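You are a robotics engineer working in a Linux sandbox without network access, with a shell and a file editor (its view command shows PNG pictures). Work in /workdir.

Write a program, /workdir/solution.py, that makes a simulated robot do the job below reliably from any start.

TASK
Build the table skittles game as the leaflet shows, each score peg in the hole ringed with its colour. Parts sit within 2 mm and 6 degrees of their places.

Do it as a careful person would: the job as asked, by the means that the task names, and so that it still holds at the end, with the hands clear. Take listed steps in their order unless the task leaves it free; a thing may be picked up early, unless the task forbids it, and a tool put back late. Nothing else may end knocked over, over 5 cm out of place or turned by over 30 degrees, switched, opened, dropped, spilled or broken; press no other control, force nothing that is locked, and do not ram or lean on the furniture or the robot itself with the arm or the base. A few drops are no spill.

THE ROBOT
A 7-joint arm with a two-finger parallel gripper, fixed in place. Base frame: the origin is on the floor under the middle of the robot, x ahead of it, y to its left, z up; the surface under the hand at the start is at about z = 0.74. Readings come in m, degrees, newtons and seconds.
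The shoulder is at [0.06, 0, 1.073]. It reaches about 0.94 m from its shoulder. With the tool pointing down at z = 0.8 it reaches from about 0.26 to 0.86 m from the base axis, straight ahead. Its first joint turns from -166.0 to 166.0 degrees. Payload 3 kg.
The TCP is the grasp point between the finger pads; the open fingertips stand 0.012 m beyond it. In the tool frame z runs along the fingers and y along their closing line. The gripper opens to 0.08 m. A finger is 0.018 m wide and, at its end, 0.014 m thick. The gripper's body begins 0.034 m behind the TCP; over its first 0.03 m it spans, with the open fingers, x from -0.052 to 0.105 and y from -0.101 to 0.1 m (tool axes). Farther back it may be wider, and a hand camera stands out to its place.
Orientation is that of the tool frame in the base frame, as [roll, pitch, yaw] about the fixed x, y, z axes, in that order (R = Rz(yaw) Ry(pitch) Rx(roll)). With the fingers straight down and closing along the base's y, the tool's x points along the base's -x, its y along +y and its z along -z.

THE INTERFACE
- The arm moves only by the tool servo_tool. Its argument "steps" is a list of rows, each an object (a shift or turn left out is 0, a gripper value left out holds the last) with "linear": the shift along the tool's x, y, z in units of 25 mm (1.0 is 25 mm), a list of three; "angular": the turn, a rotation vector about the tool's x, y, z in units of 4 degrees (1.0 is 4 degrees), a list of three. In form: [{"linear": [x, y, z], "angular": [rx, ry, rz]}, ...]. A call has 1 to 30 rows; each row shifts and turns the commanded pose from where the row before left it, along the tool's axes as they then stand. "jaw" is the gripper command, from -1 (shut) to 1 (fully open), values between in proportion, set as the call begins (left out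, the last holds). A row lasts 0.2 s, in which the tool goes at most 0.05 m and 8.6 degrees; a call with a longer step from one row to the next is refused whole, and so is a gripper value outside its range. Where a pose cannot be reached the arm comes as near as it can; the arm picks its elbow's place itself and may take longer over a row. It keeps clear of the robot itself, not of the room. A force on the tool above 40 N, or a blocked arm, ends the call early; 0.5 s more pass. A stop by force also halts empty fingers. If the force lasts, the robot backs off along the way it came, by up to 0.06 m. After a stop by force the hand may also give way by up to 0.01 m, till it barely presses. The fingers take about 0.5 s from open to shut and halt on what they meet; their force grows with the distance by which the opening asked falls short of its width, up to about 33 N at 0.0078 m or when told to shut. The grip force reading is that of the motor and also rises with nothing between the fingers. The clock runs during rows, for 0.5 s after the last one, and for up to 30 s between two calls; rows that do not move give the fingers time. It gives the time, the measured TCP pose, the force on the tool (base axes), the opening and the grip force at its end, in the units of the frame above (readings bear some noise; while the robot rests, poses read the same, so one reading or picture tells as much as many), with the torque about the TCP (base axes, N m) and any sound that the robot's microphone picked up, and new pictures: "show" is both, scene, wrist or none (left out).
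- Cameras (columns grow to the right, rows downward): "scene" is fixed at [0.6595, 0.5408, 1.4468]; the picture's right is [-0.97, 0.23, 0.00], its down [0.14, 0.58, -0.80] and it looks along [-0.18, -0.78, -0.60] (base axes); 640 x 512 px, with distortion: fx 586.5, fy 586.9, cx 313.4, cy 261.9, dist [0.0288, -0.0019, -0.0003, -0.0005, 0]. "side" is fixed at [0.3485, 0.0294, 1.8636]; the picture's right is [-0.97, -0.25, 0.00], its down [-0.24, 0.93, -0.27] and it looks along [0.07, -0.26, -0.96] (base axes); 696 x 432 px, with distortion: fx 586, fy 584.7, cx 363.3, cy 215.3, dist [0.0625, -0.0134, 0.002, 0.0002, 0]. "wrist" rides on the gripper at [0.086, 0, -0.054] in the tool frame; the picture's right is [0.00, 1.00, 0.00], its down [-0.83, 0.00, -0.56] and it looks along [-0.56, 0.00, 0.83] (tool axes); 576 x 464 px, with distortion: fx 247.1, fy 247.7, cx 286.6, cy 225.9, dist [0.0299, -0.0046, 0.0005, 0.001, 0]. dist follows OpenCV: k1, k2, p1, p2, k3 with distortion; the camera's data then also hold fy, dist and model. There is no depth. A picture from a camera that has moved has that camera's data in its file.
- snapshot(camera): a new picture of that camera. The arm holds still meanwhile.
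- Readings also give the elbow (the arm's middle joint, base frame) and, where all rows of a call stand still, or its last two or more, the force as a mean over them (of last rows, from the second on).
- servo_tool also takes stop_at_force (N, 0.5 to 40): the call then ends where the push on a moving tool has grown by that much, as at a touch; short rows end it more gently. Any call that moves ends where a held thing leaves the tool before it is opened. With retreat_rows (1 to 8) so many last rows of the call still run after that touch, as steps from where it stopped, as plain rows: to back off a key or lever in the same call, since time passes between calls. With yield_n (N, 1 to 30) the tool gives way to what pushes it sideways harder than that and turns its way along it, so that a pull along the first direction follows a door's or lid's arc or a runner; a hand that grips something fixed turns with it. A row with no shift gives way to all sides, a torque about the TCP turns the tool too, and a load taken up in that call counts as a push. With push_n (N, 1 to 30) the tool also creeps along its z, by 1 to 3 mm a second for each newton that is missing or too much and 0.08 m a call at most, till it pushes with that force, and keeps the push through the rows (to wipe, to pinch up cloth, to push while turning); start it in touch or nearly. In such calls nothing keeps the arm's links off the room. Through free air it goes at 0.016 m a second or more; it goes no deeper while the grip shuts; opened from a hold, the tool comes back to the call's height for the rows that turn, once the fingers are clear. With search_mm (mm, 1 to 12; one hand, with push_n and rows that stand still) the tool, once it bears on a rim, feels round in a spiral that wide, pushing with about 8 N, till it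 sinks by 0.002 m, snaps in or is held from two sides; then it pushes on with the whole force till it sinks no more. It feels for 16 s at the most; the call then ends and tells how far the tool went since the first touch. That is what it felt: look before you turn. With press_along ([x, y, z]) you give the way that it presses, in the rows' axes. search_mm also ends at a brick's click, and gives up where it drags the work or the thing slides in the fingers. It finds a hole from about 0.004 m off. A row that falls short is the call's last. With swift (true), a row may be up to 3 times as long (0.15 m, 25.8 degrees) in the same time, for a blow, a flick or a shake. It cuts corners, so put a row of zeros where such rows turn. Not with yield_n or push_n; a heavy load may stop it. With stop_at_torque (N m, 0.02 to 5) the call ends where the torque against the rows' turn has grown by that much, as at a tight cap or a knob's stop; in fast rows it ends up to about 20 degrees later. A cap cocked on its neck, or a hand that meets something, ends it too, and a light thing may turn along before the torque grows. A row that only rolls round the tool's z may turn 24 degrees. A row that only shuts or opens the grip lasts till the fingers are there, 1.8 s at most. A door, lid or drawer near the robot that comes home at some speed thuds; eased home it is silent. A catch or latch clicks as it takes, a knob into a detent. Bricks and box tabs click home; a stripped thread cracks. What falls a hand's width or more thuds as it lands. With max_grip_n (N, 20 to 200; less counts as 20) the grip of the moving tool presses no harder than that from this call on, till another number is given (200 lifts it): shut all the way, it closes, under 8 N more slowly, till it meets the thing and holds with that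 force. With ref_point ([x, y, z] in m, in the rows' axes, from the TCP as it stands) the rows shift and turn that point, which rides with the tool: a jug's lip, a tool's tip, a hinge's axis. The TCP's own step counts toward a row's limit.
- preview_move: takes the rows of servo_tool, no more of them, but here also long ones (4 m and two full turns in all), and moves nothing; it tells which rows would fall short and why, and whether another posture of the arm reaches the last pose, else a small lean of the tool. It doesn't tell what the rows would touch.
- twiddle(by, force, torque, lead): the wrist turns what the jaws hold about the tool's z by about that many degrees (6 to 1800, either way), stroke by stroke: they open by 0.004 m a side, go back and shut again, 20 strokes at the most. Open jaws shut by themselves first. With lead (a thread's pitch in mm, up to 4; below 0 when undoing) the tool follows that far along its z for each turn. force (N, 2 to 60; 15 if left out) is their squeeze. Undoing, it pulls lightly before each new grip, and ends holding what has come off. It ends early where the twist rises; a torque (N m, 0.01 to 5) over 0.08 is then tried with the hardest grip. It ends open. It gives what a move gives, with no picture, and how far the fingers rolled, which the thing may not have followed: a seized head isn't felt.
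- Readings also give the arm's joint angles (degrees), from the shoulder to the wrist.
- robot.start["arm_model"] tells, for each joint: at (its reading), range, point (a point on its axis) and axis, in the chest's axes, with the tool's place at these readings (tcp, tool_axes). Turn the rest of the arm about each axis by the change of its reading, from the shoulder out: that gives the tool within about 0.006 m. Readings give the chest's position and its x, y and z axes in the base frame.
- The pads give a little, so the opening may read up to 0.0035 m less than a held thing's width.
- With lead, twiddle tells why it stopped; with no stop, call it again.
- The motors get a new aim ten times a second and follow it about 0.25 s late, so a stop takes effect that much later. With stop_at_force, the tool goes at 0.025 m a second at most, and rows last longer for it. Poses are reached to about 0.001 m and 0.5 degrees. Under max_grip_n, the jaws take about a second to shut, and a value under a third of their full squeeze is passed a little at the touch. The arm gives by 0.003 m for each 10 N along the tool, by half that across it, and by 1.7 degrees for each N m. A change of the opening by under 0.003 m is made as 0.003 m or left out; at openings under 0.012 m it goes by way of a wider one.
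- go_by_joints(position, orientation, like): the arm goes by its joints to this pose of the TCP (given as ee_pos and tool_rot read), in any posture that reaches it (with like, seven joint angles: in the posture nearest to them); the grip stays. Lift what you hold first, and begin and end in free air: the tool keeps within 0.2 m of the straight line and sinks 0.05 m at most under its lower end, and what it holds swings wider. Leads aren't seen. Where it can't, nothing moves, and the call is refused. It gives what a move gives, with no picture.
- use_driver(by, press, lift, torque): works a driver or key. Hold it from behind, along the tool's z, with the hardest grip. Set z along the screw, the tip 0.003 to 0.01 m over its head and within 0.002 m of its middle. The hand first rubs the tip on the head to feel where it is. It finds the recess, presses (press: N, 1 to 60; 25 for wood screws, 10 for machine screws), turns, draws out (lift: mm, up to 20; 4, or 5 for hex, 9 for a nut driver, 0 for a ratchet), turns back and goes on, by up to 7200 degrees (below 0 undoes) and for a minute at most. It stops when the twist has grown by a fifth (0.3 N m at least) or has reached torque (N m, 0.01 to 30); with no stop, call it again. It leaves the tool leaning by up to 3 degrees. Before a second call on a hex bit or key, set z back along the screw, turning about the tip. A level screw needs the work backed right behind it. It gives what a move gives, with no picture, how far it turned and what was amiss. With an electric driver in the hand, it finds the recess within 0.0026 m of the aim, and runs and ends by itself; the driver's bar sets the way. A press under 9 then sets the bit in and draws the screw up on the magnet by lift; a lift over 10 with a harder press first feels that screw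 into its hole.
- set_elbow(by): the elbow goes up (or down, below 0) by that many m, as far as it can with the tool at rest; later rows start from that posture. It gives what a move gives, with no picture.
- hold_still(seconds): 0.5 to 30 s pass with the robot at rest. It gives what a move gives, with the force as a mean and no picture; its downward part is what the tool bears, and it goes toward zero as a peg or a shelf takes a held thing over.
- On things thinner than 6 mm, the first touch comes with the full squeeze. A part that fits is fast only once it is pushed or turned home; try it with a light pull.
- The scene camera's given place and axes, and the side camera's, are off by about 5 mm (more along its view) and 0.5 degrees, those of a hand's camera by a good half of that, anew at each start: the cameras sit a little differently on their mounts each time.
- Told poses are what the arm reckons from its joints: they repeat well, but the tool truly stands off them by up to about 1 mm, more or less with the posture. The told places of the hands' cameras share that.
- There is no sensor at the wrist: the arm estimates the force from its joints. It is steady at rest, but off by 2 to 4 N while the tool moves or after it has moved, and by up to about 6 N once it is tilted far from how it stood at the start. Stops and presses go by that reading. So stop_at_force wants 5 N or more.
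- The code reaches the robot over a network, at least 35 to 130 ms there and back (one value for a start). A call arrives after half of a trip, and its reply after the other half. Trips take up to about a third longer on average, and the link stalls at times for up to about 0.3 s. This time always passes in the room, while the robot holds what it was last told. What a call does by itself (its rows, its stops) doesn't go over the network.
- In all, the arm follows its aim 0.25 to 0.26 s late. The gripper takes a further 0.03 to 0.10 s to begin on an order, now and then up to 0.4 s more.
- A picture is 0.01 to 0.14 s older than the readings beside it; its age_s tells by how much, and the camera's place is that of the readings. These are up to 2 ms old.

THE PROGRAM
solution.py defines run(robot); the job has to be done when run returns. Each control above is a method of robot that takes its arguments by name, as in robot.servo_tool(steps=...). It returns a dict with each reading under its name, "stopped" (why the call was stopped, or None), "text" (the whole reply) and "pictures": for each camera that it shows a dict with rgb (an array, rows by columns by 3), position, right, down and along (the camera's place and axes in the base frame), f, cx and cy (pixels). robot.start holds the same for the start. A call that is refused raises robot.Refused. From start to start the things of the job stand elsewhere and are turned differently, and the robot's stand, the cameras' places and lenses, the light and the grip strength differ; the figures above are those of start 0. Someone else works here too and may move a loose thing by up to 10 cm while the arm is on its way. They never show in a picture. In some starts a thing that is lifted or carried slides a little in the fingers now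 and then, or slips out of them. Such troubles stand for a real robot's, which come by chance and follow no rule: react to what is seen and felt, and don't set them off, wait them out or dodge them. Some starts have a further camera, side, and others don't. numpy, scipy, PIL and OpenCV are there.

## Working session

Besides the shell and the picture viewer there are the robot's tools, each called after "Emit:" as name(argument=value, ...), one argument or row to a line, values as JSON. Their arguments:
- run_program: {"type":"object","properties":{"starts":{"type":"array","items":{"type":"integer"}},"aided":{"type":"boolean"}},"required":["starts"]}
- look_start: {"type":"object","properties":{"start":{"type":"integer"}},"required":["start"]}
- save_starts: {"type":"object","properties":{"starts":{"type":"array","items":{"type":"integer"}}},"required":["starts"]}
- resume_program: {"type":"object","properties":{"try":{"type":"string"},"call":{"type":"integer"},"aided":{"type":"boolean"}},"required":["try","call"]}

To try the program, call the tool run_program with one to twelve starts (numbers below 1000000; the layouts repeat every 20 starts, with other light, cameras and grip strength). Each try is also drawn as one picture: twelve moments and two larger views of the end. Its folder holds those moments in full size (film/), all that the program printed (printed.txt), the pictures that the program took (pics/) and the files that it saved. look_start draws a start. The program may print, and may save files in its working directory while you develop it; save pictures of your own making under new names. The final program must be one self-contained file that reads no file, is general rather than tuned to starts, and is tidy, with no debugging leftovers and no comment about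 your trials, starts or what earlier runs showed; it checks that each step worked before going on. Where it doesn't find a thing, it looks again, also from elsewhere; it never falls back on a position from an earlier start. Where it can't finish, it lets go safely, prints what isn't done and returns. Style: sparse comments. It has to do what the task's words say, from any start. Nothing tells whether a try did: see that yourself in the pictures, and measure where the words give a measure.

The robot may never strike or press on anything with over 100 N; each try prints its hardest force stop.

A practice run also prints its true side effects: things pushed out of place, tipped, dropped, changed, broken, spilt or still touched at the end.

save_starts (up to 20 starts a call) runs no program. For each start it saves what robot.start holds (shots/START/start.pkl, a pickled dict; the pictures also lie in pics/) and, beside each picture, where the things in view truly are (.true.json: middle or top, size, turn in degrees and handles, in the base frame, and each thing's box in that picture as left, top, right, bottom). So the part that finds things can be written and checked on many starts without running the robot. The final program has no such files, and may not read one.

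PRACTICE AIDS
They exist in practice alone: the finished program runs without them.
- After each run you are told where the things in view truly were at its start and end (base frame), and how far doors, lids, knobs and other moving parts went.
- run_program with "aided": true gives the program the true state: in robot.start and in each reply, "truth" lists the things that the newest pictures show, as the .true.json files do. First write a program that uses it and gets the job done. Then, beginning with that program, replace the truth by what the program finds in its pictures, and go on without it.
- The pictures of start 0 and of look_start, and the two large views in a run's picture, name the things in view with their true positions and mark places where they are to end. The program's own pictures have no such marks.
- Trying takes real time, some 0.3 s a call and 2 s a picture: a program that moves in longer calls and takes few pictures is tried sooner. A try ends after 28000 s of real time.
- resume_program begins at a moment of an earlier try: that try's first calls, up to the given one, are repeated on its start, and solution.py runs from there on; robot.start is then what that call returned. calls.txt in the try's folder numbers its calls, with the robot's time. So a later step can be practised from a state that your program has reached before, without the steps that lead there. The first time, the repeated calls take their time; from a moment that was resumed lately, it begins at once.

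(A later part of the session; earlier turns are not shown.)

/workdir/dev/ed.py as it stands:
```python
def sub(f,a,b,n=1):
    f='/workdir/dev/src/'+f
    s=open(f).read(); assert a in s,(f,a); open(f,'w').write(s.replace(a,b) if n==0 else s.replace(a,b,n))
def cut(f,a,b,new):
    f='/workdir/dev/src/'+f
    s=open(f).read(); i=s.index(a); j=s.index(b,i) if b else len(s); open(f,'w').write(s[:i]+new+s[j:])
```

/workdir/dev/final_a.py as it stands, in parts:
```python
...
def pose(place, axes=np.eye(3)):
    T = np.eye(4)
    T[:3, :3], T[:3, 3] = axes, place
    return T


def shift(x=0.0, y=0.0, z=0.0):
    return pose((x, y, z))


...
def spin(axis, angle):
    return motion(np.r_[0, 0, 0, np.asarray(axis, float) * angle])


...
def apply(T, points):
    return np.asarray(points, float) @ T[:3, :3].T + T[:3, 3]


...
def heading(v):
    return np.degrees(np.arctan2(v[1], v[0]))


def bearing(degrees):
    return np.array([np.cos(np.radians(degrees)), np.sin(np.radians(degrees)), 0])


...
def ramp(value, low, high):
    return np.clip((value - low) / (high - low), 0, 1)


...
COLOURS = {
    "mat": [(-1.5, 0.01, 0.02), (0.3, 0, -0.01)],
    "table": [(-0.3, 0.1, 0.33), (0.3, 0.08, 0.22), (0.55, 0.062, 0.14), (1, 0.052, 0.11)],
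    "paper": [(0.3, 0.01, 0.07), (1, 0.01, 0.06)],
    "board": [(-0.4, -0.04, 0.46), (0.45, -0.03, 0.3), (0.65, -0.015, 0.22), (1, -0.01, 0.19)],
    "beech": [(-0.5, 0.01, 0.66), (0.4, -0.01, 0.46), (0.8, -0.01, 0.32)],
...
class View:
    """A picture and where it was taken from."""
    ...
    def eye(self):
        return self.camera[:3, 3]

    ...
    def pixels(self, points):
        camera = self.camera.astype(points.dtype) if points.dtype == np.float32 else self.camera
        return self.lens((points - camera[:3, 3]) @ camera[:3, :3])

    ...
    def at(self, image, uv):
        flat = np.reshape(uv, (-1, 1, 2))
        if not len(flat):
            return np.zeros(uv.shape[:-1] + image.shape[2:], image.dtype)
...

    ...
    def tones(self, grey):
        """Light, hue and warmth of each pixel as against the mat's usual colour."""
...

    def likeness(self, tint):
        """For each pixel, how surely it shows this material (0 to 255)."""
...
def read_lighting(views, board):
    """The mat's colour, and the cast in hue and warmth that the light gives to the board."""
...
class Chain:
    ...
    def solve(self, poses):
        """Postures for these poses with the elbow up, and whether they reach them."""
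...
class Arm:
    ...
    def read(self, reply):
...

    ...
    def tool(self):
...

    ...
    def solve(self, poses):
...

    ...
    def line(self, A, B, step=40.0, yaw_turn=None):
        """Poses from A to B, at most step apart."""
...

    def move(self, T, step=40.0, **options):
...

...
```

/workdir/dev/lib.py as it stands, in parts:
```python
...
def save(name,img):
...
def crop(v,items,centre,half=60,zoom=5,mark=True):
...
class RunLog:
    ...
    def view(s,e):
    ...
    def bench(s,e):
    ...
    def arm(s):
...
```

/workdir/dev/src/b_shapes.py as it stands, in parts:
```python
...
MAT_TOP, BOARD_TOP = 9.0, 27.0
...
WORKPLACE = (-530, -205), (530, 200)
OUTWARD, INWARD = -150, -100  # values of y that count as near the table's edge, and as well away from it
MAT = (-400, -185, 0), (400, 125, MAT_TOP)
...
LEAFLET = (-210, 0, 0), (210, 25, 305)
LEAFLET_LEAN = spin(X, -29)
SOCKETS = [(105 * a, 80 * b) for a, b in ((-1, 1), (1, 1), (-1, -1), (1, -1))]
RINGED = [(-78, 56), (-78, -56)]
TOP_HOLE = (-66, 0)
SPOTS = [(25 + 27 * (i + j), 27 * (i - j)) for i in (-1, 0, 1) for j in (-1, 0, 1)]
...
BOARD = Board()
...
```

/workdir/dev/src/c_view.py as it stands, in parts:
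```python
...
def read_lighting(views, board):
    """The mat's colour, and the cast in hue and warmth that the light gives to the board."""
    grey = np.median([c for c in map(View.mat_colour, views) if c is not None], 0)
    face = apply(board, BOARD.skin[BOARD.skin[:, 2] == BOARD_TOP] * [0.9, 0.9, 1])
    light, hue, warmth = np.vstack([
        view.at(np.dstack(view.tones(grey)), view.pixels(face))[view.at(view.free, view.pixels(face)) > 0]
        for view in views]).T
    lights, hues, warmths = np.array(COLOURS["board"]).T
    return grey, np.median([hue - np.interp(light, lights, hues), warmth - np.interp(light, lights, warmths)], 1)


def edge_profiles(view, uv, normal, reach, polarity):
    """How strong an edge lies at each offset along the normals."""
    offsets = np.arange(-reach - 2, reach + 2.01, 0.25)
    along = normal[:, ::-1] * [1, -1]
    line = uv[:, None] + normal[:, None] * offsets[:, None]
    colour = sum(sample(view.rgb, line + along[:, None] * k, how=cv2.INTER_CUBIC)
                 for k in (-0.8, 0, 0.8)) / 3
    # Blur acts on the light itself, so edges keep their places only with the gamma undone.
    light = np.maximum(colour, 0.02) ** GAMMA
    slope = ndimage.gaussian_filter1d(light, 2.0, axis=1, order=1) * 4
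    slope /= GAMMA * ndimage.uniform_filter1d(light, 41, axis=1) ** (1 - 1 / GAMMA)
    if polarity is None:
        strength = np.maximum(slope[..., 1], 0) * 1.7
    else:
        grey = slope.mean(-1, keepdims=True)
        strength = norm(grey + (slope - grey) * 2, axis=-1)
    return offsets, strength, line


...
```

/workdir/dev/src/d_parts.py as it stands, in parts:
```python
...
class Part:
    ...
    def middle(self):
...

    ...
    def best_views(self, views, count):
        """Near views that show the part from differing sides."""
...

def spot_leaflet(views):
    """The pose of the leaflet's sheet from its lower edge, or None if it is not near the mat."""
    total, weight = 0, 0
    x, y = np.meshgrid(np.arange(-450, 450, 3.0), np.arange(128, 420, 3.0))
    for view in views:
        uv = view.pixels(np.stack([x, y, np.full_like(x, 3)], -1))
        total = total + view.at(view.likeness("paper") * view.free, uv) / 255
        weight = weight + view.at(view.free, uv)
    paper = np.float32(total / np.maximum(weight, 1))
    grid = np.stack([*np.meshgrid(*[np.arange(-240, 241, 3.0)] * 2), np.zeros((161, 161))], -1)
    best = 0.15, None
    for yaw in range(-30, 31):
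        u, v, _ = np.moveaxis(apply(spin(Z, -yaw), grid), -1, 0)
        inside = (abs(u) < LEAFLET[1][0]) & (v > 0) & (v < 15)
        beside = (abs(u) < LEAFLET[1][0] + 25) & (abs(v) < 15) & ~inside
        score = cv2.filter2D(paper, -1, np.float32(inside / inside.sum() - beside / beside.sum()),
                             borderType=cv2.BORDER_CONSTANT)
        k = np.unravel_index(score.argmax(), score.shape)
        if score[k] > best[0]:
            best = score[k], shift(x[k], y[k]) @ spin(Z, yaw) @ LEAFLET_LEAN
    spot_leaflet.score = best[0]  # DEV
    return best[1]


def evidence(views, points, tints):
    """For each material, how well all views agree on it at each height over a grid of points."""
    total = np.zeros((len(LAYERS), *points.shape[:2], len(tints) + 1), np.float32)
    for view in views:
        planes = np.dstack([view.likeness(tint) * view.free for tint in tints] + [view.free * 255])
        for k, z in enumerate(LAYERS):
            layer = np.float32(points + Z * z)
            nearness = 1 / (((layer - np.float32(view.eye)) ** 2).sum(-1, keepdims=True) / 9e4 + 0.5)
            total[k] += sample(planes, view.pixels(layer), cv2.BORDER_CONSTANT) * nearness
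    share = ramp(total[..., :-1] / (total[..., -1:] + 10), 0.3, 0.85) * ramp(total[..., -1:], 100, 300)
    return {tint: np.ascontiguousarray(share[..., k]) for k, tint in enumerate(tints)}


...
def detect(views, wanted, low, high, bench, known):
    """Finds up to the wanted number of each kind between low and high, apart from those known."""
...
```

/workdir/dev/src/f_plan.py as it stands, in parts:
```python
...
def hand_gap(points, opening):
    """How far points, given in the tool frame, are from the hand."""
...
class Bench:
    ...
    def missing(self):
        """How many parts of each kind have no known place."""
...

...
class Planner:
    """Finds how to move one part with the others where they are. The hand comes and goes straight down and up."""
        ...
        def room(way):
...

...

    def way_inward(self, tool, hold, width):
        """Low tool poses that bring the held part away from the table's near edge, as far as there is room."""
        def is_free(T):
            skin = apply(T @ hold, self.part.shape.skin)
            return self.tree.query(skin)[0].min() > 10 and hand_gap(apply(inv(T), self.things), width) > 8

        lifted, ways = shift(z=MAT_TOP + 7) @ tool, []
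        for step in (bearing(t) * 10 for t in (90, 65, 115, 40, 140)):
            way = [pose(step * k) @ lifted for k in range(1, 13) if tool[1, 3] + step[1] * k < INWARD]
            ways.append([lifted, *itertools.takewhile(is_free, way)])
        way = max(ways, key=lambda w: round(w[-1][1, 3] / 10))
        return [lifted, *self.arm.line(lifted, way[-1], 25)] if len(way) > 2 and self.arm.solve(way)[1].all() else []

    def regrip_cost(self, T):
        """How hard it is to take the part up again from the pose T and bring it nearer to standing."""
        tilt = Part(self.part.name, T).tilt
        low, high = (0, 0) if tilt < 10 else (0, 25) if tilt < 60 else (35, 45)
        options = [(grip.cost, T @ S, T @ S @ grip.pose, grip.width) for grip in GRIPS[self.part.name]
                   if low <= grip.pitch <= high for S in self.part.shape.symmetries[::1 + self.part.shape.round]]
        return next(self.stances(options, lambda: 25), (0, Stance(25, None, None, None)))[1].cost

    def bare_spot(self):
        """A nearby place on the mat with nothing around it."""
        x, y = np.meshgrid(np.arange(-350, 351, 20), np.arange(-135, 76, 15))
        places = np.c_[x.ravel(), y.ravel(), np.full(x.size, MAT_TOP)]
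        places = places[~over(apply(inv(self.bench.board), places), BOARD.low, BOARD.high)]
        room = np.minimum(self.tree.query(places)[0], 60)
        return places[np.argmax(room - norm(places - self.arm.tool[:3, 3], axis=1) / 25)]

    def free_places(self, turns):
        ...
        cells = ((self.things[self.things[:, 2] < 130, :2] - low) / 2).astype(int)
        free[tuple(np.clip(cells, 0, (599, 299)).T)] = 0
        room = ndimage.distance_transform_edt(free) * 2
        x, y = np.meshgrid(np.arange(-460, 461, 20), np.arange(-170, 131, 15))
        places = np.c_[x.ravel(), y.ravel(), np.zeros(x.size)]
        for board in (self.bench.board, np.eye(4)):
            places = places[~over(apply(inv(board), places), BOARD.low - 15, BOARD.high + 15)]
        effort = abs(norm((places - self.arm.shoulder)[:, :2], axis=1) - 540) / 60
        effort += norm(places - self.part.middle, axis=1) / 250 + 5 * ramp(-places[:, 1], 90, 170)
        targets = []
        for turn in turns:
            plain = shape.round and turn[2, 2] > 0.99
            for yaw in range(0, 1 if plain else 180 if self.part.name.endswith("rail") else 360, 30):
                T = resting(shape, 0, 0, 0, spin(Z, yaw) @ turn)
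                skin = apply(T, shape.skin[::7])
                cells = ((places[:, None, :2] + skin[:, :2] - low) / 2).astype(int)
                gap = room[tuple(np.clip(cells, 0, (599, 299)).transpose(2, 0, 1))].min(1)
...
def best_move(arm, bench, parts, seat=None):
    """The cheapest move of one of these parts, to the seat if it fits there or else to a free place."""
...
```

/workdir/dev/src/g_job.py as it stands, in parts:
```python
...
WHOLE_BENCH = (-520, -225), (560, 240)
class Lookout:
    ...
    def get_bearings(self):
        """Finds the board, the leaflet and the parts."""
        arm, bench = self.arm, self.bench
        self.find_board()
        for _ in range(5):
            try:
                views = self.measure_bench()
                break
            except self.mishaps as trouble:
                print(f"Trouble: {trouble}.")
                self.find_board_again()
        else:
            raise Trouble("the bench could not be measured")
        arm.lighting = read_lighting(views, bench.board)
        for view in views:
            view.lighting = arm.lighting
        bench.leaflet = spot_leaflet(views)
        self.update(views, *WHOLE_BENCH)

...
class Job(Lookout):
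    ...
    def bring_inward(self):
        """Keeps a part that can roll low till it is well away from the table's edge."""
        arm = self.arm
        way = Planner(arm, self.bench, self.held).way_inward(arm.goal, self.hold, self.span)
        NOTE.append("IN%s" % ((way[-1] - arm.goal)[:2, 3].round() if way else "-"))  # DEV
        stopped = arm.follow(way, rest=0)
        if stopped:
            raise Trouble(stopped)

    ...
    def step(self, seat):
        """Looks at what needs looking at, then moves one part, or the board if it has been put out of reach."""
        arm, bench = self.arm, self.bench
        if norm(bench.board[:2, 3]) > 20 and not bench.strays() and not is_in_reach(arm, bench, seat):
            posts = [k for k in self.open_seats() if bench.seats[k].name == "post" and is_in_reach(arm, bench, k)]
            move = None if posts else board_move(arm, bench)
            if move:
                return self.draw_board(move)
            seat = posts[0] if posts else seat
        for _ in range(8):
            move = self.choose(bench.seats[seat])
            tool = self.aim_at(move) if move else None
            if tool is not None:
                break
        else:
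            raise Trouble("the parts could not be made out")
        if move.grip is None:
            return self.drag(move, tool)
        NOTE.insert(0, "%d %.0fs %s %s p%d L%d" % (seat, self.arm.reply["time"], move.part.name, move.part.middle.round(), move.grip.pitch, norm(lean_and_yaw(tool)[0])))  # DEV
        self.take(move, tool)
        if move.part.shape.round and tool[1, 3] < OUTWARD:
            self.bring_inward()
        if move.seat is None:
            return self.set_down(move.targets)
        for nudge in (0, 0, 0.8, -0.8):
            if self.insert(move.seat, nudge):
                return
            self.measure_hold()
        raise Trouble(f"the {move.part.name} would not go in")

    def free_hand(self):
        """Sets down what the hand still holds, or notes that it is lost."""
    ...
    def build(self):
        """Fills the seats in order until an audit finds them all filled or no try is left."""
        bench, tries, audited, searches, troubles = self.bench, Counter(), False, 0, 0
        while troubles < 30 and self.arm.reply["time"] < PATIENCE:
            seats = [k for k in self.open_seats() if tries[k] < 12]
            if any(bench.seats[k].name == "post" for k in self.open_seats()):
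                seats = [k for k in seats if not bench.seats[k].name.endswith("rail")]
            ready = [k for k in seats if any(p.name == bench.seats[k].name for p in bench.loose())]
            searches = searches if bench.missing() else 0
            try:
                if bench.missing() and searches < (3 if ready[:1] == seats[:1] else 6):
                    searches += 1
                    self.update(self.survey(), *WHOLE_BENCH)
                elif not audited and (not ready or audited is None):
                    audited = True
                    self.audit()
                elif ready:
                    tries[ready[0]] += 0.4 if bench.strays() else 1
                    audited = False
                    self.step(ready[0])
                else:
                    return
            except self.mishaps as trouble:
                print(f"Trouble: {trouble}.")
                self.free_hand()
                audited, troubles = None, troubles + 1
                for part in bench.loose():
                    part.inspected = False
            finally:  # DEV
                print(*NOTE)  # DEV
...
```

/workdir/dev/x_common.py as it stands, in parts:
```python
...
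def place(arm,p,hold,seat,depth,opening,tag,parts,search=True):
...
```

View /workdir/v/leaf2.png

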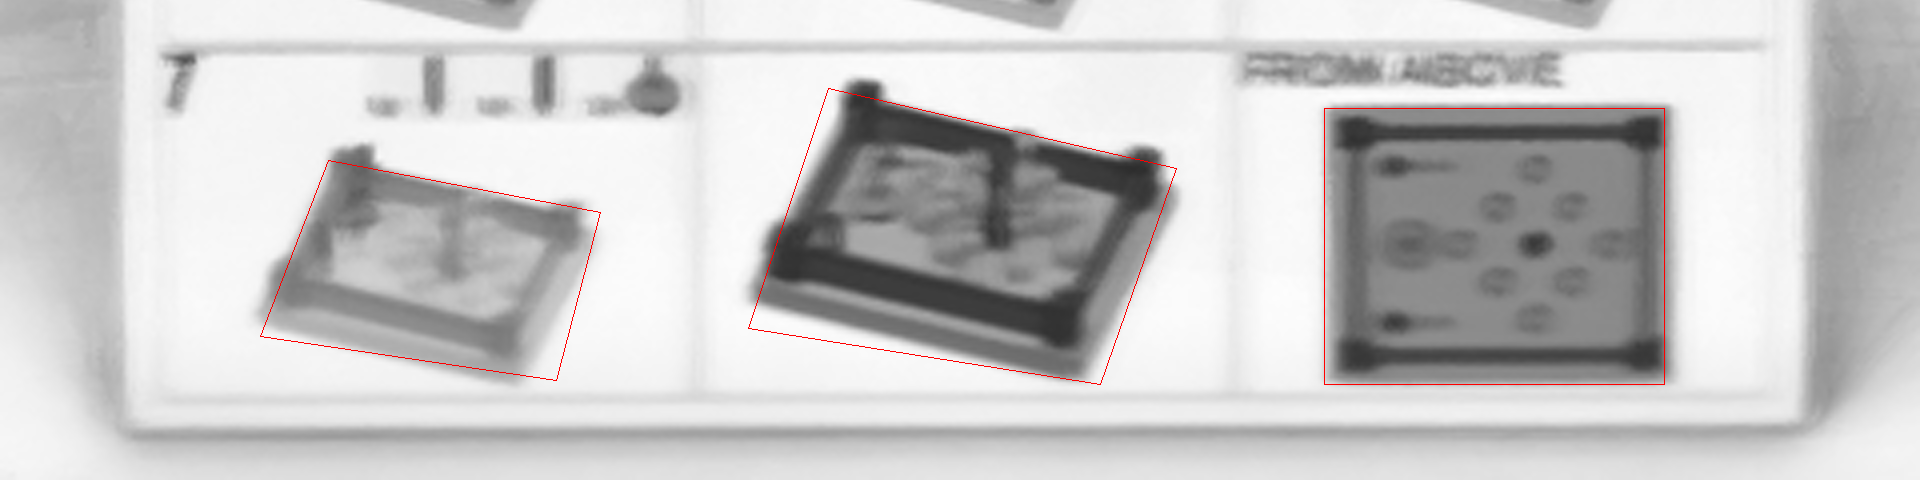

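```bash
cd /workdir; cat > /tmp/e4.py <<'E'
exec(open('/workdir/dev/ed.py').read())
cut('d_parts.py','def spot_leaflet(views):','def evidence(','''def spot_leaflet(views):
    """The pose of the leaflet's sheet from its lowest row of drawings, or None if it is not near the mat."""
    u, w = np.meshgrid(np.arange(-520, 521, 4), np.arange(8, 85, 4))
    plane = np.float32(np.stack([u, 0 * u, w], -1))
    pattern = np.ones((77, 401), np.float32)
    for shade, outline in DRAWINGS:
        cv2.fillConvexPoly(pattern, np.int32(outline) + [200, -8], shade)
    pattern = cv2.GaussianBlur(pattern, (0, 0), 2)[::4, ::4]
    images = [np.dstack([cv2.GaussianBlur(v.rgb[..., 2], (0, 0), 1.2), np.ones_like(v.free)]) * v.free[..., None]
              for v in views]

    def match(place):
        T = shift(0, place[0]) @ spin(Z, place[1]) @ LEAFLET_LEAN
        points = np.float32(apply(T, plane))
        total, weight = cv2.split(sum(view.at(image, view.pixels(points)) for view, image in zip(views, images)))
        sheet = (total + 0.05 * total.sum() / (weight.sum() + 1)) / (weight + 0.05)
        score = cv2.matchTemplate(sheet, pattern, cv2.TM_CCOEFF_NORMED)[0]
        return score.max(), place, T @ shift(u[0, score.argmax()] + 200)

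    _, (y, yaw), _ = max(map(match, itertools.product(range(130, 351, 12), range(-32, 33, 4))), key=lambda m: m[0])
    score, _, T = max(map(match, itertools.product(range(y - 10, y + 11, 2), range(yaw - 3, yaw + 4))),
                      key=lambda m: m[0])
    spot_leaflet.score = score  # DEV
    return T if score > 0.6 else None


''')
sub('b_shapes.py','LEAFLET_LEAN = spin(X, -29)\n','''LEAFLET_LEAN = spin(X, -29)
DRAWINGS = [(0.73, [(-174, 32), (-111, 15), (-92, 58), (-157, 70)]), (0.48, [(-52, 36), (30, 16), (53, 63), (-28, 88)]),
            (0.55, [(93, 15), (177, 15), (177, 83), (93, 83)])]  # the shade and outline of the leaflet's lowest ones
''')
E
python3 /tmp/e4.py; grep -n "paper" dev/src/*.py; cat > /tmp/t11.py <<'E'
exec(open('/workdir/dev/lib.py').read())
for f in sorted(glob.glob('/tmp/sv/*.pkl')):
    vs,T0=pickle.load(open(f,'rb'));vs=[View(*v) for v in vs]
    t=time.process_time();T=spot_leaflet(vs);t=time.process_time()-t
    hot=[View(dict(v.picture,rgb=np.clip(v.picture['rgb']*1.5,0,255)),v.camera,v.tool,v.width,v.lighting) for v in vs]
    s=spot_leaflet.score;T2=spot_leaflet(hot)
    print(f[-11:-4],'%.2f %.2f %.1fs'%(s,spot_leaflet.score,t),*[None if P is None else ((P-T0)[:2,3].round(),round(heading(P[:3,0])-heading(T0[:3,0]))) for P in (T,T2)])
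E
timeout 570 python3 /tmp/t11.py
```

```text
dev/src/c_view.py:8:    "paper": [(0.3, 0.01, 0.07), (1, 0.01, 0.06)],
dev/src/c_view.py:19:ALIKE = {("ivory", "board"): 0.1, ("ivory", "paper"): 0.3, ("beech", "board"): 0.5, ("paper", "mat"): 0}
dev/src/c_view.py:126:            for name in [*TINTS, "paper", "green"]:
dev/src/c_view.py:132:            self.colours["pale"] = np.uint8(raised * cv2.add(self.colours["ivory"], self.colours["paper"]))
start40 0.92 0.88 1.6s (array([-5.,  3.]), -1) (array([-5.,  5.]), -1)
start43 0.93 0.88 1.7s (array([2., 1.]), 0) (array([2., 3.]), 0)
start45 0.93 0.88 1.7s (array([1., 2.]), -1) (array([1., 4.]), -1)
start51 0.93 0.92 1.7s (array([-1.,  1.]), -1) (array([-1.,  3.]), -1)
start52 0.93 0.93 1.8s (array([ 1., -1.]), 0) (array([ 1., -1.]), 0)
start53 0.92 0.91 1.8s (array([-2.,  2.]), 0) (array([-2.,  2.]), 0)
start54 0.93 0.93 1.8s (array([1., 2.]), -1) (array([1., 2.]), -1)
start55 0.93 0.92 1.5s (array([1., 1.]), 0) (array([-3.,  3.]), -1)
start56 0.93 0.85 1.8s (array([-8.,  4.]), -1) (array([-8.,  6.]), -1)
start57 0.92 0.89 1.9s (array([5., 1.]), 0) (array([5., 3.]), 0)
start58 0.90 0.85 1.7s (array([-2.,  1.]), 0) (array([-1.,  2.]), -1)
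start59 0.93 0.87 1.7s (array([ 2., -0.]), 0) (array([3., 2.]), -1)
start60 0.93 0.91 1.8s (array([1., 0.]), -1) (array([1., 0.]), -1)
start61 0.93 0.91 1.8s (array([-2.,  1.]), -1) (array([-2.,  4.]), -2)
start62 0.93 0.94 1.8s (array([ 3., -1.]), 0) (array([ 3., -1.]), 0)
start63 0.92 0.91 1.8s (array([2., 1.]), 0) (array([-2.,  2.]), -1)
start64 0.92 0.91 1.8s (array([ 0., -0.]), 0) (array([0., 2.]), 0)
start65 0.93 0.88 1.8s (array([1., 2.]), 0) (array([1., 4.]), -1)
start66 0.93 0.85 1.8s (array([-0.,  1.]), 0) (array([0., 5.]), -1)
start67 0.93 0.92 1.7s (array([-3., -2.]), -1) (array([-3., -2.]), -1)
start68 0.93 0.91 1.7s (array([-2.,  0.]), 0) (array([-2.,  0.]), 0)
start69 0.92 0.89 1.7s (array([1., 1.]), 0) (array([1., 1.]), 0)
start70 0.93 0.92 1.6s (array([2., 0.]), -1) (array([2., 2.]), -1)
start71 0.92 0.90 1.7s (array([-1.,  1.]), -1) (array([-1.,  3.]), -1)
start72 0.92 0.89 1.6s (array([ 7., -1.]), 0) (array([3., 2.]), -1)
start73 0.93 0.90 1.8s (array([-2.,  2.]), 0) (array([-2.,  2.]), 0)
start74 0.93 0.86 1.8s (array([85., 83.]), 12) (array([85., 83.]), 12)
start75 0.93 0.92 1.6s (array([1., 1.]), -1) (array([1., 1.]), -1)
start76 0.92 0.90 1.8s (array([-2.,  1.]), 0) (array([-2.,  1.]), 0)
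start77 0.92 0.90 1.8s (array([-4., -2.]), 0) (array([-4., -2.]), 0)
start78 0.93 0.90 1.8s (array([-5.,  4.]), 0) (array([-4.,  5.]), -1)
start79 0.92 0.91 1.8s (array([-1., -0.]), 0) (array([-1., -0.]), 0)
start80 0.93 0.93 1.8s (array([1., 0.]), -1) (array([1., 0.]), -1)
start81 0.92 0.89 1.8s (array([-2.,  4.]), -2) (array([-2.,  4.]), -2)
start82 0.93 0.89 1.7s (array([ 0., -1.]), 0) (array([0., 2.]), -1)
start86 0.93 0.94 1.7s (array([ 3., -2.]), 0) (array([ 3., -2.]), 0)
```

```bash
cd /workdir; cat > /tmp/e5.py <<'E'
exec(open('/workdir/dev/ed.py').read())
cut('f_plan.py','    def way_inward(','    def regrip_cost(','''    def way_inward(self, tool, hold, width):
        """Low tool poses that bring the held part away from the table's near edge, as far as there is room."""
        def is_free(T):
            skin = apply(T @ hold, self.part.shape.skin)
            return self.tree.query(skin)[0].min() > 10 and hand_gap(apply(inv(T), self.things), width) > 8

        best, wanted = (0, []), INWARD - apply(tool @ hold, self.part.shape.skin)[:, 1].min()
        for lift, direction in itertools.product((16, 28, 42), (90, 65, 115, 40, 140)):
            lifted, step = shift(z=lift) @ tool, bearing(direction) * 10
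            way = [pose(step * k) @ lifted for k in range(1, 14) if step[1] * k < wanted]
            way = list(itertools.takewhile(is_free, way))
            worth = len(way) * (step[1] - 2) - lift / 2
            if worth > best[0] and self.arm.solve(way)[1].all():
                best = worth, self.arm.line(tool, lifted, 25) + self.arm.line(lifted, way[-1], 25)
        return best[1]

''')
sub('b_shapes.py','OUTWARD, INWARD = -150, -100','OUTWARD, INWARD = -130, -70')
sub('g_job.py','if move.part.shape.round and tool[1, 3] < OUTWARD:','if move.part.skin[:, 1].min() < OUTWARD:')
sub('g_job.py','"""Keeps a part that can roll low till it is well away from the table\'s edge."""','"""Keeps the held part low till it is well away from the table\'s edge."""')
sub('g_job.py','''(way[-1] - arm.goal)[:2, 3].round()''','''(way[-1] - arm.goal)[:3, 3].round()''')
sub('f_plan.py','''        return places[np.argmax(room - norm(places - self.arm.tool[:3, 3], axis=1) / 25)]''','''        effort = norm(places - self.arm.tool[:3, 3], axis=1) / 25 + 20 * ramp(-places[:, 1], 30, 135)
        return places[np.argmax(room - effort)]''')
sub('f_plan.py','5 * ramp(-places[:, 1], 90, 170)','7 * ramp(-places[:, 1], 60, 170)')
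sub('g_job.py','''            searches = searches if bench.missing() else 0
''','')
sub('g_job.py','''                    self.step(ready[0])
''','''                    self.step(ready[0])
                    searches = searches if bench.missing() else 0
''')
sub('g_job.py','''                print(f"Trouble: {trouble}.")
                self.free_hand()
''','''                print(f"Trouble: {trouble}.")
                searches = 0 if self.held else searches
                self.free_hand()
''')
E
python3 /tmp/e5.py; python3 dev/final.py; dev/mk.sh; cat > /tmp/t6.py <<'E'
exec(open('/workdir/dev/lib.py').read())
for run in ['036_start%d'%n for n in range(60,72)]+['037_start%d'%n for n in range(72,80)]:
    R=RunLog(run);e1=[e for e in R.log if e['lighting'] is not None and e['parts']][0];b=R.bench(e1);a=R.arm();o=[]
    for p in b.parts:
        if p.skin[:,1].min()<OUTWARD:
            seat=[s for s in b.seats if s.name==p.name][0]
            m=best_move(a,b,[p],seat)
            if not m: o.append((p.name,p.middle.round(),'no move'));continue
            t=time.process_time();w=Planner(a,b,p).way_inward(m.start.tool,inv(m.grip.pose),m.grip.width)
            o.append('%s%s>%s%s'%(p.name[:2],p.middle[:2].round(),(w[-1]-m.start.tool)[:3,3].round() if w else None,'%.1fs'%(time.process_time()-t) if time.process_time()-t>1 else ''))
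    print(run[-2:],*o,flush=True)
E
timeout 560 python3 /tmp/t6.py | sed 's/\. / /g; s/\.\]/]/g; s/  */ /g'
```

```text
unused ['_', 'run']
undefined []
self attrs never set []
2091 lines; long: []
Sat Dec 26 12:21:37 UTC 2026
60 lo[-270 -150]>[ 0 80 42] sk[ 442 -129]>[30 63 16] sk[ 217 -147]>[-38 82 28]
61 lo[-270 -151]>[38 82 42] sk[ 190 -140]>[34 73 16] sk[ 341 -180]>[ 0 120 28] sk[ 388 -179]>[ 51 109 42] to[ 383 -117]>[-30 63 16]
62 lo[-270 -151]>[ 0 80 42] po[-100 -184]>[-55 118 42] sk[ 176 -163]>[-46 100 28] to[ 283 -113]>[ 0 60 16]
63 lo[-314 -179]>[-17 36 28]
64 po[-306 -185]>[ 0 120 42] sk[ 440 -139]>[34 73 16] sk[ 172 -182]>[ 0 120 16]
65 lo[-270 -151]>[ 0 80 42] sk[ 232 -155]>[100 84 28] sk[ 142 -182]>[-55 118 28]
66 lo[-270 -151]>[-38 82 42] sk[ 213 -139]>[-34 73 16] sk[ 350 -164]>[-46 100 16] sk[ 272 -195]>[ 0 130 16] sk[ 31 -194]>[ 0 130 42] to[ 426 -134]>[ 0 80 16]
67 lo[-270 -151]>[ 0 80 42] sk[ 223 -158]>[-42 91 16]
68 lo[-270 -150]>[ 0 80 42] sk[ 300 -157]>[ 0 90 16] sk[ 345 -175]>[ 0 110 16] to[ 254 -157]>[ 46 100 16]
69 lo[-270 -150]>[ 0 80 42] ki[ 122 -180]>[ 55 118 16] sk[ 189 -177]>[ 0 110 16]
70 lo[-357 -166]>[-92 77 42] sk[ 88 -179]>[-55 118 28] sk[ 7 -181]>[ 0 120 28] sk[ 368 -177]>[ 51 109 16] to[ 260 -125]>[ 0 70 16]
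71 lo[-270 -151]>[ 0 80 42] sk[ 160 -122]>[ 0 60 16] sk[ 177 -165]>[ 46 100 28] sk[ 356 -148]>[-38 82 16] sk[ 448 -180]>[ 55 118 28]
72 lo[-270 -150]>[ 0 80 42] sk[ 338 -134]>[-34 73 16] sk[ 175 -157]>[-42 91 28] sk[ 318 -173]>[-51 109 28]
73 lo[-270 -150]>[ 0 80 42]
74 lo[-270 -150]>[ 0 80 42] sk[ 210 -178]>[-55 118 16] sk[ 425 -195]>[ 0 130 16]
75 lo[-270 -150]>[ 0 80 42] ('short rail', array([-294., -176., 23]), 'no move') po[-433 -147]>[ 0 80 16] sk[ 56 -183]>[ 0 120 28] sk[ 220 -179]>[-55 118 16] sk[ 366 -194]>[ 0 130 16]
76 lo[-270 -150]>[ 0 80 42] po[-358 -184]>[ 0 120 42] sk[ 294 -123]>[ 0 60 16] sk[ 197 -152]>[ 0 90 16] sk[ 118 -180]>[ 55 118 16] sk[ 399 -131]>[30 63 16] sk[ 386 -184]>[-55 118 28]
77 lo[-270 -150]>[ 0 80 42] sk[ 232 -162]>[-46 100 16] sk[ 41 -177]>[ 0 110 28]
78 po[-292 -185]>[ 0 120 42] ki[ 74 -182]>[ 0 120 28] sk[ 219 -146]>[ 0 80 16] sk[ 360 -178]>[-55 118 16] sk[ 410 -144]>[-100 84 16]
79 lo[-270 -150]>[ 0 80 42] sk[ -85 -179]>[-55 118 28] sk[ 291 -159]>[42 91 16] sk[ 201 -181]>[ 0 120 16]
```

```bash
cd /workdir; cat > /tmp/t12.py <<'E'
exec(open('/workdir/dev/lib.py').read())
cv2.setNumThreads(1)
for arg in sys.argv[1:]:
    run,gain=arg.split(':')
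    vs,_=pickle.load(open(f'/tmp/sv/{run}.pkl','rb'))
    vs=[View(dict(v[0],rgb=np.uint8(np.clip(v[0]['rgb']*float(gain),0,255))),*v[1:]) for v in vs]
    R=RunLog(run);e1=[e for e in R.log if e['lighting'] is not None and e['parts']][0];b=R.bench(e1);ref=b.parts;b.parts=[]
    L=read_lighting(vs,b.board)
    for v in vs: v.lighting=L
    b.leaflet=spot_leaflet(vs)
    t=time.process_time();f=detect(vs,b.missing(),*WHOLE_BENCH,b,b.parts)
    ok=lambda p,L:any(q.name==p.name and norm(q.middle-p.middle)<6 for q in L)
    print(arg,L,len(f),'%.0fs'%(time.process_time()-t),'missed',[(p.name,p.middle.round().tolist()) for p in ref if not ok(p,f)],'extra',[(p.name,p.middle.round().tolist(),round(p.quality,2),round(p.met,2)) for p in f if not ok(p,ref)],'low',[(p.name[:2],round(p.quality,2),round(p.met,2)) for p in f if p.quality<.45],flush=True)
E
(timeout 550 python3 /tmp/t12.py 037_start74:1 037_start74:1.1 037_start74:1.2 033_start52:0.75 & timeout 550 python3 /tmp/t12.py 036_start62:1.55 033_start45:1.25 036_start62:0.75 ; wait) 2>&1 | sed 's/np.float64//g'
```

```text
037_start74:1 (array([0.5 , 0.51, 0.49], dtype=float32), array([-0.  , -0.09])) 20 48s missed [] extra [] low [('sk', (0.42), (0.75)), ('sk', (0.39), (0.79))]
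037_start74:1.1 (array([0.55, 0.57, 0.54], dtype=float32), array([ 0.02, -0.19])) 20 71s missed [('skittle', [171.0, 170.0, 9.0]), ('skittle', [428.0, 28.0, 31.0]), ('skittle', [425.0, -195.0, 31.0]), ('skittle', [445.0, -27.0, 31.0])] extra [('skittle', [136.0, 235.0, 16.0], (0.34), (0.63)), ('skittle', [47.0, 206.0, 24.0], (0.27), (0.48)), ('skittle', [-146.0, 171.0, 7.0], (0.33), (0.54)), ('skittle', [7.0, 201.0, 27.0], (0.25), (0.46))] low [('sk', (0.37), (0.88)), ('sk', (0.37), (0.83)), ('sk', (0.33), (0.78)), ('sk', (0.34), (0.79)), ('sk', (0.34), (0.63)), ('sk', (0.27), (0.48)), ('sk', (0.33), (0.54)), ('sk', (0.25), (0.46))]
036_start62:1.55 (array([0.51, 0.51, 0.47], dtype=float32), array([ 0.04, -0.28])) 20 125s missed [('long rail', [-270.0, -151.0, 26.0]), ('short rail', [-341.0, 54.0, 23.0]), ('skittle', [321.0, 118.0, 40.0]), ('skittle', [396.0, 111.0, 40.0]), ('skittle', [431.0, 20.0, 31.0]), ('skittle', [-100.0, -102.0, 36.0])] extra [('long rail', [-344.0, 78.0, 23.0], (0.4), (0.69)), ('short rail', [-295.0, -150.0, 26.0], (0.62), (0.92)), ('skittle', [439.0, -167.0, 31.0], (0.4), (0.8)), ('skittle', [-161.0, 219.0, 14.0], (0.28), (0.57)), ('skittle', [-79.0, 226.0, 16.0], (0.28), (0.6)), ('skittle', [-48.0, 229.0, 17.0], (0.25), (0.53))] low [('lo', (0.4), (0.69)), ('sk', (0.36), (0.96)), ('sk', (0.35), (0.94)), ('sk', (0.4), (0.8)), ('sk', (0.32), (0.87)), ('sk', (0.35), (0.93)), ('sk', (0.28), (0.57)), ('sk', (0.28), (0.6)), ('sk', (0.25), (0.53)), ('to', (0.42), (0.82))]
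033_start45:1.25 (array([0.52, 0.56, 0.57], dtype=float32), array([ 0.05, -0.13])) 20 81s missed [('skittle', [142.0, -182.0, 40.0]), ('skittle', [411.0, 62.0, 31.0])] extra [('skittle', [-145.0, 227.0, 14.0], (0.42), (0.5)), ('skittle', [-80.0, 240.0, 9.0], (0.43), (0.53))] low [('sk', (0.45), (0.96)), ('sk', (0.42), (0.96)), ('sk', (0.41), (0.94)), ('sk', (0.41), (0.89)), ('sk', (0.4), (0.92)), ('sk', (0.42), (0.5)), ('sk', (0.31), (0.68)), ('sk', (0.43), (0.53)), ('to', (0.39), (0.74))]
037_start74:1.2 (array([0.6 , 0.62, 0.59], dtype=float32), array([ 0.08, -0.26])) 20 93s missed [('skittle', [171.0, 170.0, 9.0]), ('skittle', [428.0, 28.0, 31.0]), ('skittle', [425.0, -195.0, 31.0]), ('skittle', [445.0, -27.0, 31.0])] extra [('skittle', [131.0, 237.0, 13.0], (0.31), (0.51)), ('skittle', [76.0, 223.0, 12.0], (0.25), (0.4)), ('skittle', [103.0, -103.0, 39.0], (0.2), (0.45)), ('skittle', [-353.0, -174.0, 20.0], (0.21), (0.38))] low [('sk', (0.38), (0.81)), ('sk', (0.36), (0.85)), ('sk', (0.35), (0.76)), ('sk', (0.35), (0.74)), ('sk', (0.31), (0.51)), ('sk', (0.25), (0.4)), ('sk', (0.2), (0.45)), ('sk', (0.21), (0.38)), ('to', (0.39), (0.7))]
033_start52:0.75 (array([0.2 , 0.23, 0.26], dtype=float32), array([-0.01,  0.08])) 20 26s missed [] extra [] low []
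036_start62:0.75 (array([0.24, 0.24, 0.22], dtype=float32), array([-0.01, -0.01])) 20 53s missed [('skittle', [-100.0, -102.0, 36.0])] extra [('skittle', [439.0, -167.0, 31.0], (0.33), (0.77))] low [('sk', (0.41), (0.93)), ('sk', (0.43), (0.8)), ('sk', (0.33), (0.77))]
```

```bash
cd /workdir; cat > /tmp/t13.py <<'E'
exec(open('/workdir/dev/lib.py').read())
for f in sorted(glob.glob('/tmp/sv/*.pkl')):
    vs0,T0=pickle.load(open(f,'rb'));o=[]
    for gain in (1,0.52/vs0[0][4][0][1]):
        vs=[View(dict(v[0],rgb=np.uint8(np.clip(v[0]['rgb']*float(gain),0,255))),*v[1:]) for v in vs0]
        grey,cast=read_lighting(vs,np.eye(4))
        face=BOARD.skin[BOARD.skin[:,2]==BOARD_TOP]*[.9,.9,1]
        D=np.vstack([v.at(np.dstack([*v.tones(grey),v.rgb.max(-1)]),v.pixels(face))[v.at(v.free,v.pixels(face))>0] for v in vs])
        light,hue,warmth,mx=D.T;lights,hues,warmths=np.array(COLOURS['board']).T
        k=(mx<.97)&(light>0.1)
        c2=np.median([(hue-np.interp(light,lights,hues))[k],(warmth-np.interp(light,lights,warmths))[k]],1)
        o+=[cast,'%.2f'%k.mean(),c2,'|']
    print(f[-6:-4],vs0[0][4][0],*o,'ratio %.2f'%np.log(vs0[0][4][0][0]/vs0[0][4][0][2]))
E
python3 /tmp/t13.py
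cat > /tmp/t14.py <<'E'
exec(open('/workdir/dev/lib.py').read())
def rows(run,gain,places,cast=None,tints=('ivory','pale')):
    vs,_=pickle.load(open(f'/tmp/sv/{run}.pkl','rb'))
    vs=[View(dict(v[0],rgb=np.uint8(np.clip(v[0]['rgb']*gain,0,255))),*v[1:]) for v in vs]
    L=read_lighting(vs,np.eye(4))
    if cast is not None: L=(L[0],np.array(cast))
    for v in vs: v.lighting=L
    ims=[]
    for P in places:
        P=np.array(P,float)
        for v in Part('skittle',pose(P-Z*31)).best_views(vs,5):
            c=v.pixels(P);M=np.array([[2,0,(45-c[0])*2],[0,2,(45-c[1])*2]],float)
            ims.append(np.vstack([crop(v,[],P,half=45,zoom=2,mark=False)]+[np.dstack([cv2.warpAffine(v.likeness(t),M,(180,180))]*3) for t in tints]))
    return ims
if __name__=='__main__':
    a=rows('037_start74',1.1,[(428,28,31),(425,-195,31)],(0,-0.02));b=rows('036_start62',1.55,[(431,20,31),(396,111,40)],(0,0))
    save('hot',np.vstack([sheet(a+[0*a[0]]*(10-len(a)),10),sheet(b+[0*a[0]]*(10-len(b)),10)]))
E
python3 /tmp/t14.py
```

```text
40 [0.32 0.36 0.4 ] [0.01 0.03] 0.95 [0.01 0.03] | [ 0.05 -0.02] 0.06 [0.02 0.01] | ratio -0.21
43 [0.4  0.41 0.41] [ 0.01 -0.04] 0.71 [ 0.01 -0.03] | [ 0.03 -0.17] 0.06 [-0.   -0.01] | ratio -0.05
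45 [0.42 0.45 0.45] [ 0.03 -0.05] 0.95 [ 0.03 -0.05] | [ 0.02 -0.06] 0.27 [ 0.02 -0.04] | ratio -0.08
51 [0.32 0.34 0.35] [0.01 0.06] 0.96 [0.01 0.06] | [ 0.03 -0.13] 0.05 [-0.    0.04] | ratio -0.09
52 [0.28 0.31 0.35] [-0.01  0.08] 0.97 [-0.01  0.08] | [0.03 0.  ] 0.06 [-0.    0.07] | ratio -0.23
53 [0.33 0.36 0.36] [0.02 0.  ] 0.95 [0.02 0.  ] | [ 0.04 -0.12] 0.07 [0.01 0.  ] | ratio -0.09
54 [0.38 0.41 0.42] [ 0.01 -0.  ] 0.73 [0.01 0.01] | [ 0.07 -0.09] 0.09 [-0.01  0.05] | ratio -0.10
55 [0.34 0.35 0.34] [0.02 0.01] 0.90 [0.02 0.01] | [ 0.09 -0.21] 0.04 [ 0.01 -0.03] | ratio -0.01
56 [0.39 0.44 0.46] [ 0.02 -0.03] 0.90 [ 0.02 -0.03] | [ 0.07 -0.07] 0.13 [ 0.01 -0.01] | ratio -0.16
57 [0.39 0.41 0.43] [ 0.01 -0.01] 0.93 [ 0.01 -0.01] | [ 0.  -0.1] 0.08 [0.   0.01] | ratio -0.09
58 [0.37 0.37 0.37] [-0.  0.] 0.89 [-0.  0.] | [ 0.02 -0.22] 0.04 [-0.01  0.  ] | ratio 0.01
59 [0.39 0.41 0.42] [ 0.01 -0.01] 0.88 [ 0.01 -0.01] | [ 0.03 -0.14] 0.05 [ 0. -0.] | ratio -0.08
60 [0.39 0.39 0.37] [ 0.02 -0.04] 0.93 [ 0.02 -0.04] | [ 0.01 -0.22] 0.05 [-0.01 -0.01] | ratio 0.05
61 [0.35 0.36 0.35] [ 0.01 -0.02] 0.96 [ 0.01 -0.02] | [ 0.08 -0.24] 0.04 [ 0.   -0.01] | ratio 0.01
62 [0.33 0.32 0.3 ] [-0.01 -0.  ] 0.96 [-0.01 -0.  ] | [ 0.06 -0.3 ] 0.03 [-0.01 -0.02] | ratio 0.08
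63 [0.38 0.39 0.37] [ 0.04 -0.04] 0.79 [ 0.04 -0.03] | [ 0.07 -0.22] 0.05 [ 0.01 -0.03] | ratio 0.02
64 [0.39 0.4  0.39] [ 0.01 -0.06] 0.93 [ 0.01 -0.06] | [ 0.01 -0.16] 0.12 [-0.   -0.03] | ratio -0.02
65 [0.37 0.42 0.44] [0.02 0.  ] 0.89 [0.02 0.  ] | [ 0.09 -0.04] 0.10 [0.01 0.03] | ratio -0.19
66 [0.37 0.41 0.43] [0.01 0.06] 0.79 [0.01 0.06] | [ 0.05 -0.06] 0.06 [0.01 0.05] | ratio -0.17
67 [0.38 0.38 0.38] [-0.01 -0.02] 0.90 [-0.02 -0.02] | [ 0.03 -0.22] 0.05 [-0. -0.] | ratio 0.01
68 [0.36 0.38 0.4 ] [ 0.01 -0.02] 0.95 [ 0.01 -0.02] | [ 0.04 -0.12] 0.06 [ 0.   -0.01] | ratio -0.11
69 [0.36 0.4  0.42] [0.01 0.01] 0.96 [0.01 0.01] | [ 0.03 -0.05] 0.09 [0.   0.04] | ratio -0.16
70 [0.31 0.33 0.34] [ 0.02 -0.02] 0.96 [ 0.02 -0.02] | [ 0.08 -0.15] 0.05 [0.01 0.  ] | ratio -0.07
71 [0.33 0.37 0.39] [0.01 0.06] 0.96 [0.01 0.06] | [ 0.04 -0.06] 0.06 [0.   0.05] | ratio -0.16
72 [0.35 0.36 0.34] [ 0.03 -0.02] 0.94 [ 0.03 -0.03] | [ 0.1  -0.23] 0.04 [ 0.02 -0.04] | ratio 0.03
73 [0.34 0.37 0.4 ] [0.01 0.02] 0.95 [0.01 0.02] | [ 0.04 -0.05] 0.06 [0.01 0.01] | ratio -0.18
74 [0.5  0.51 0.49] [-0.   -0.09] 0.15 [-0.   -0.01] | [-0.  -0.1] 0.13 [-0.01 -0.01] | ratio 0.01
75 [0.34 0.35 0.36] [-0.01 -0.02] 0.95 [-0.01 -0.02] | [ 0.04 -0.17] 0.05 [-0.   -0.02] | ratio -0.05
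76 [0.35 0.38 0.39] [ 0.   -0.01] 0.95 [ 0.   -0.01] | [ 0.03 -0.12] 0.05 [ 0.   -0.01] | ratio -0.11
77 [0.35 0.37 0.38] [0.   0.01] 0.96 [0.   0.01] | [ 0.02 -0.12] 0.08 [-0.01  0.02] | ratio -0.09
78 [0.35 0.38 0.39] [0.01 0.  ] 0.96 [0.01 0.  ] | [ 0.06 -0.11] 0.08 [0.   0.01] | ratio -0.12
79 [0.32 0.34 0.37] [-0.01  0.07] 0.96 [-0.01  0.07] | [-0.02 -0.08] 0.04 [-0.01  0.03] | ratio -0.15
80 [0.32 0.33 0.33] [-0.   -0.01] 0.96 [-0.   -0.01] | [ 0.  -0.2] 0.04 [-0.01 -0.02] | ratio -0.02
81 [0.39 0.41 0.42] [ 0.01 -0.02] 0.85 [ 0.01 -0.02] | [ 0.02 -0.11] 0.06 [ 0.   -0.01] | ratio -0.10
82 [0.4  0.42 0.42] [ 0.01 -0.02] 0.83 [ 0.01 -0.02] | [ 0.01 -0.13] 0.07 [-0.   -0.01] | ratio -0.05
86 [0.33 0.34 0.32] [0. 0.] 0.97 [0. 0.] | [ 0.07 -0.21] 0.05 [-0.    0.03] | ratio 0.00
```

View /workdir/v/hot.png

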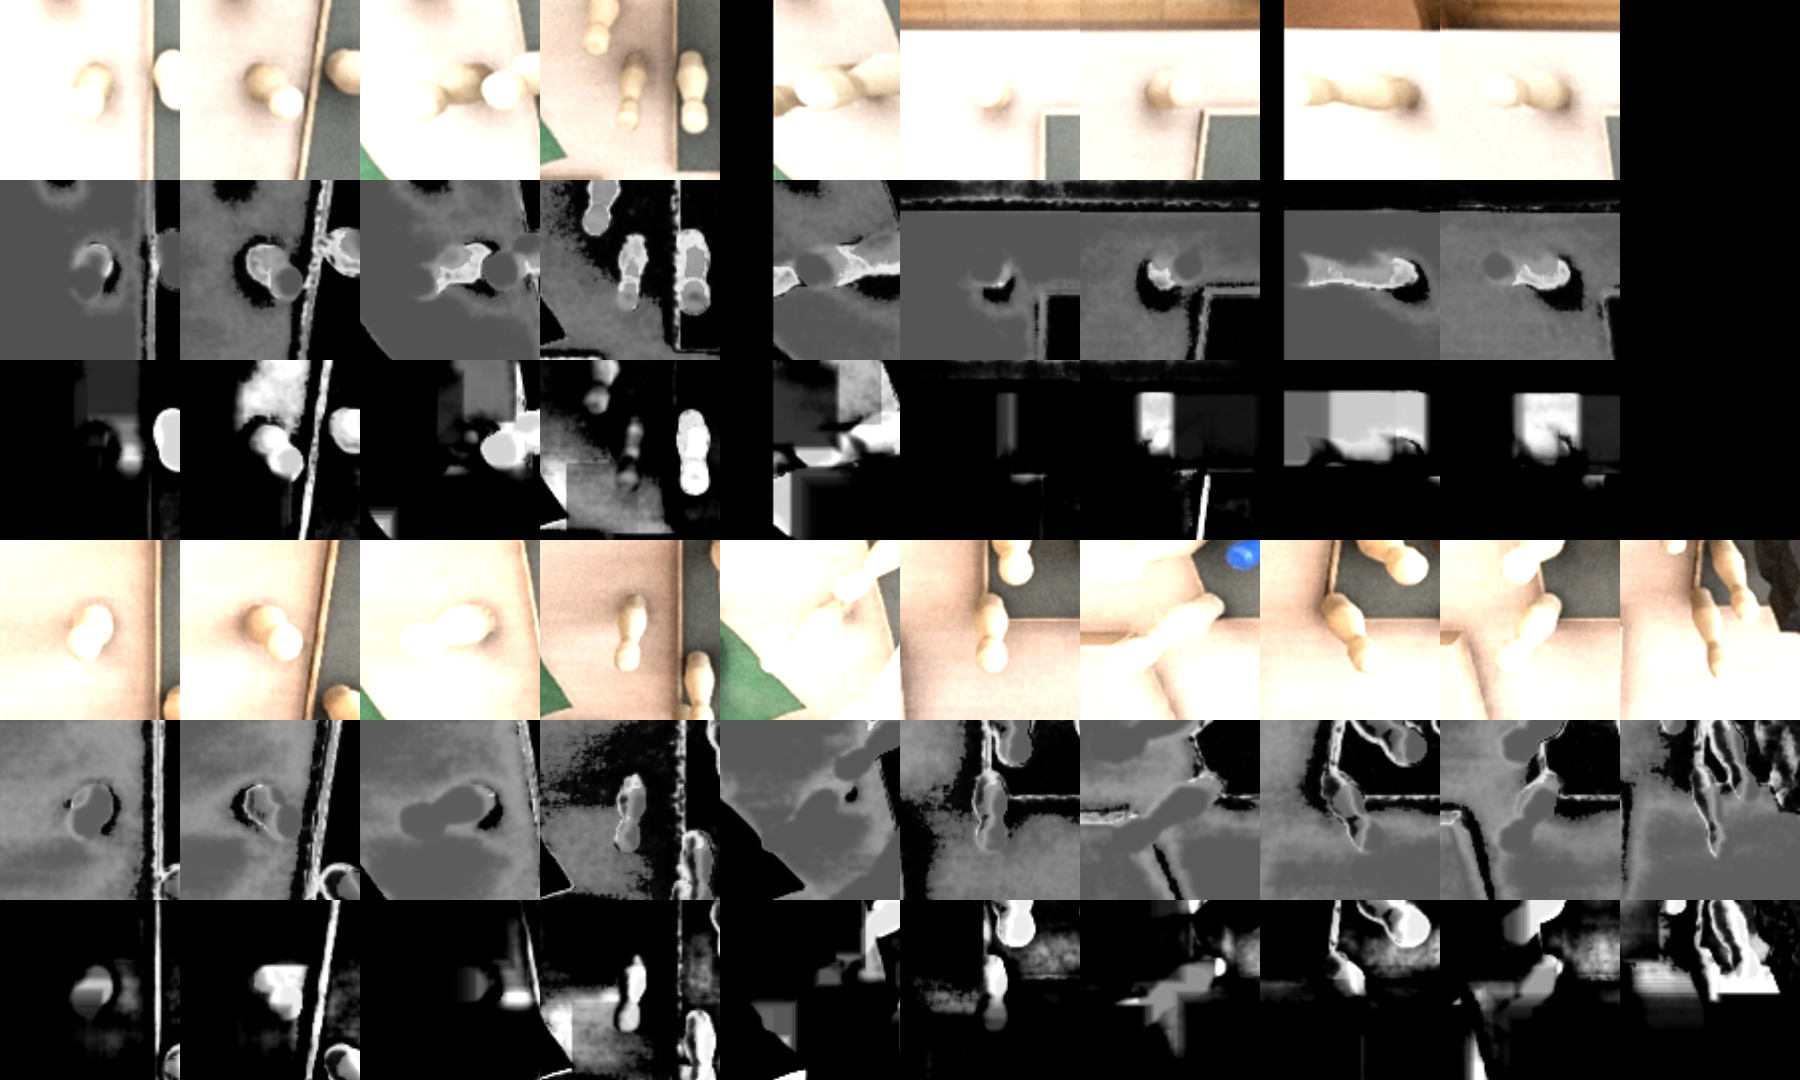

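```bash
cd /workdir; cat > /tmp/e6.py <<'E'
exec(open('/workdir/dev/ed.py').read())
cut('c_view.py','    light, hue, warmth = np.vstack([','def edge_profiles','''    tones = np.vstack([view.at(np.dstack([*view.tones(grey), view.free * (view.rgb.max(-1) < 0.97)]), view.pixels(face))
                       for view in views])
    light, hue, warmth, _ = tones[(tones[:, 0] > 0.1) & (tones[:, 3] > 0.99)].T
    lights, hues, warmths = np.array(COLOURS["board"]).T
    casts = np.c_[hue - np.interp(light, lights, hues), warmth - np.interp(light, lights, warmths)]
    return grey, np.median(np.vstack([casts, np.zeros((20, 2))]), 0)


''')
E
python3 /tmp/e6.py; ls shots | tr '\n' ' '
```

```text
0 1 10 11 12 13 14 15 16 17 18 19 2 3 4 5 6 7 8 9 
```

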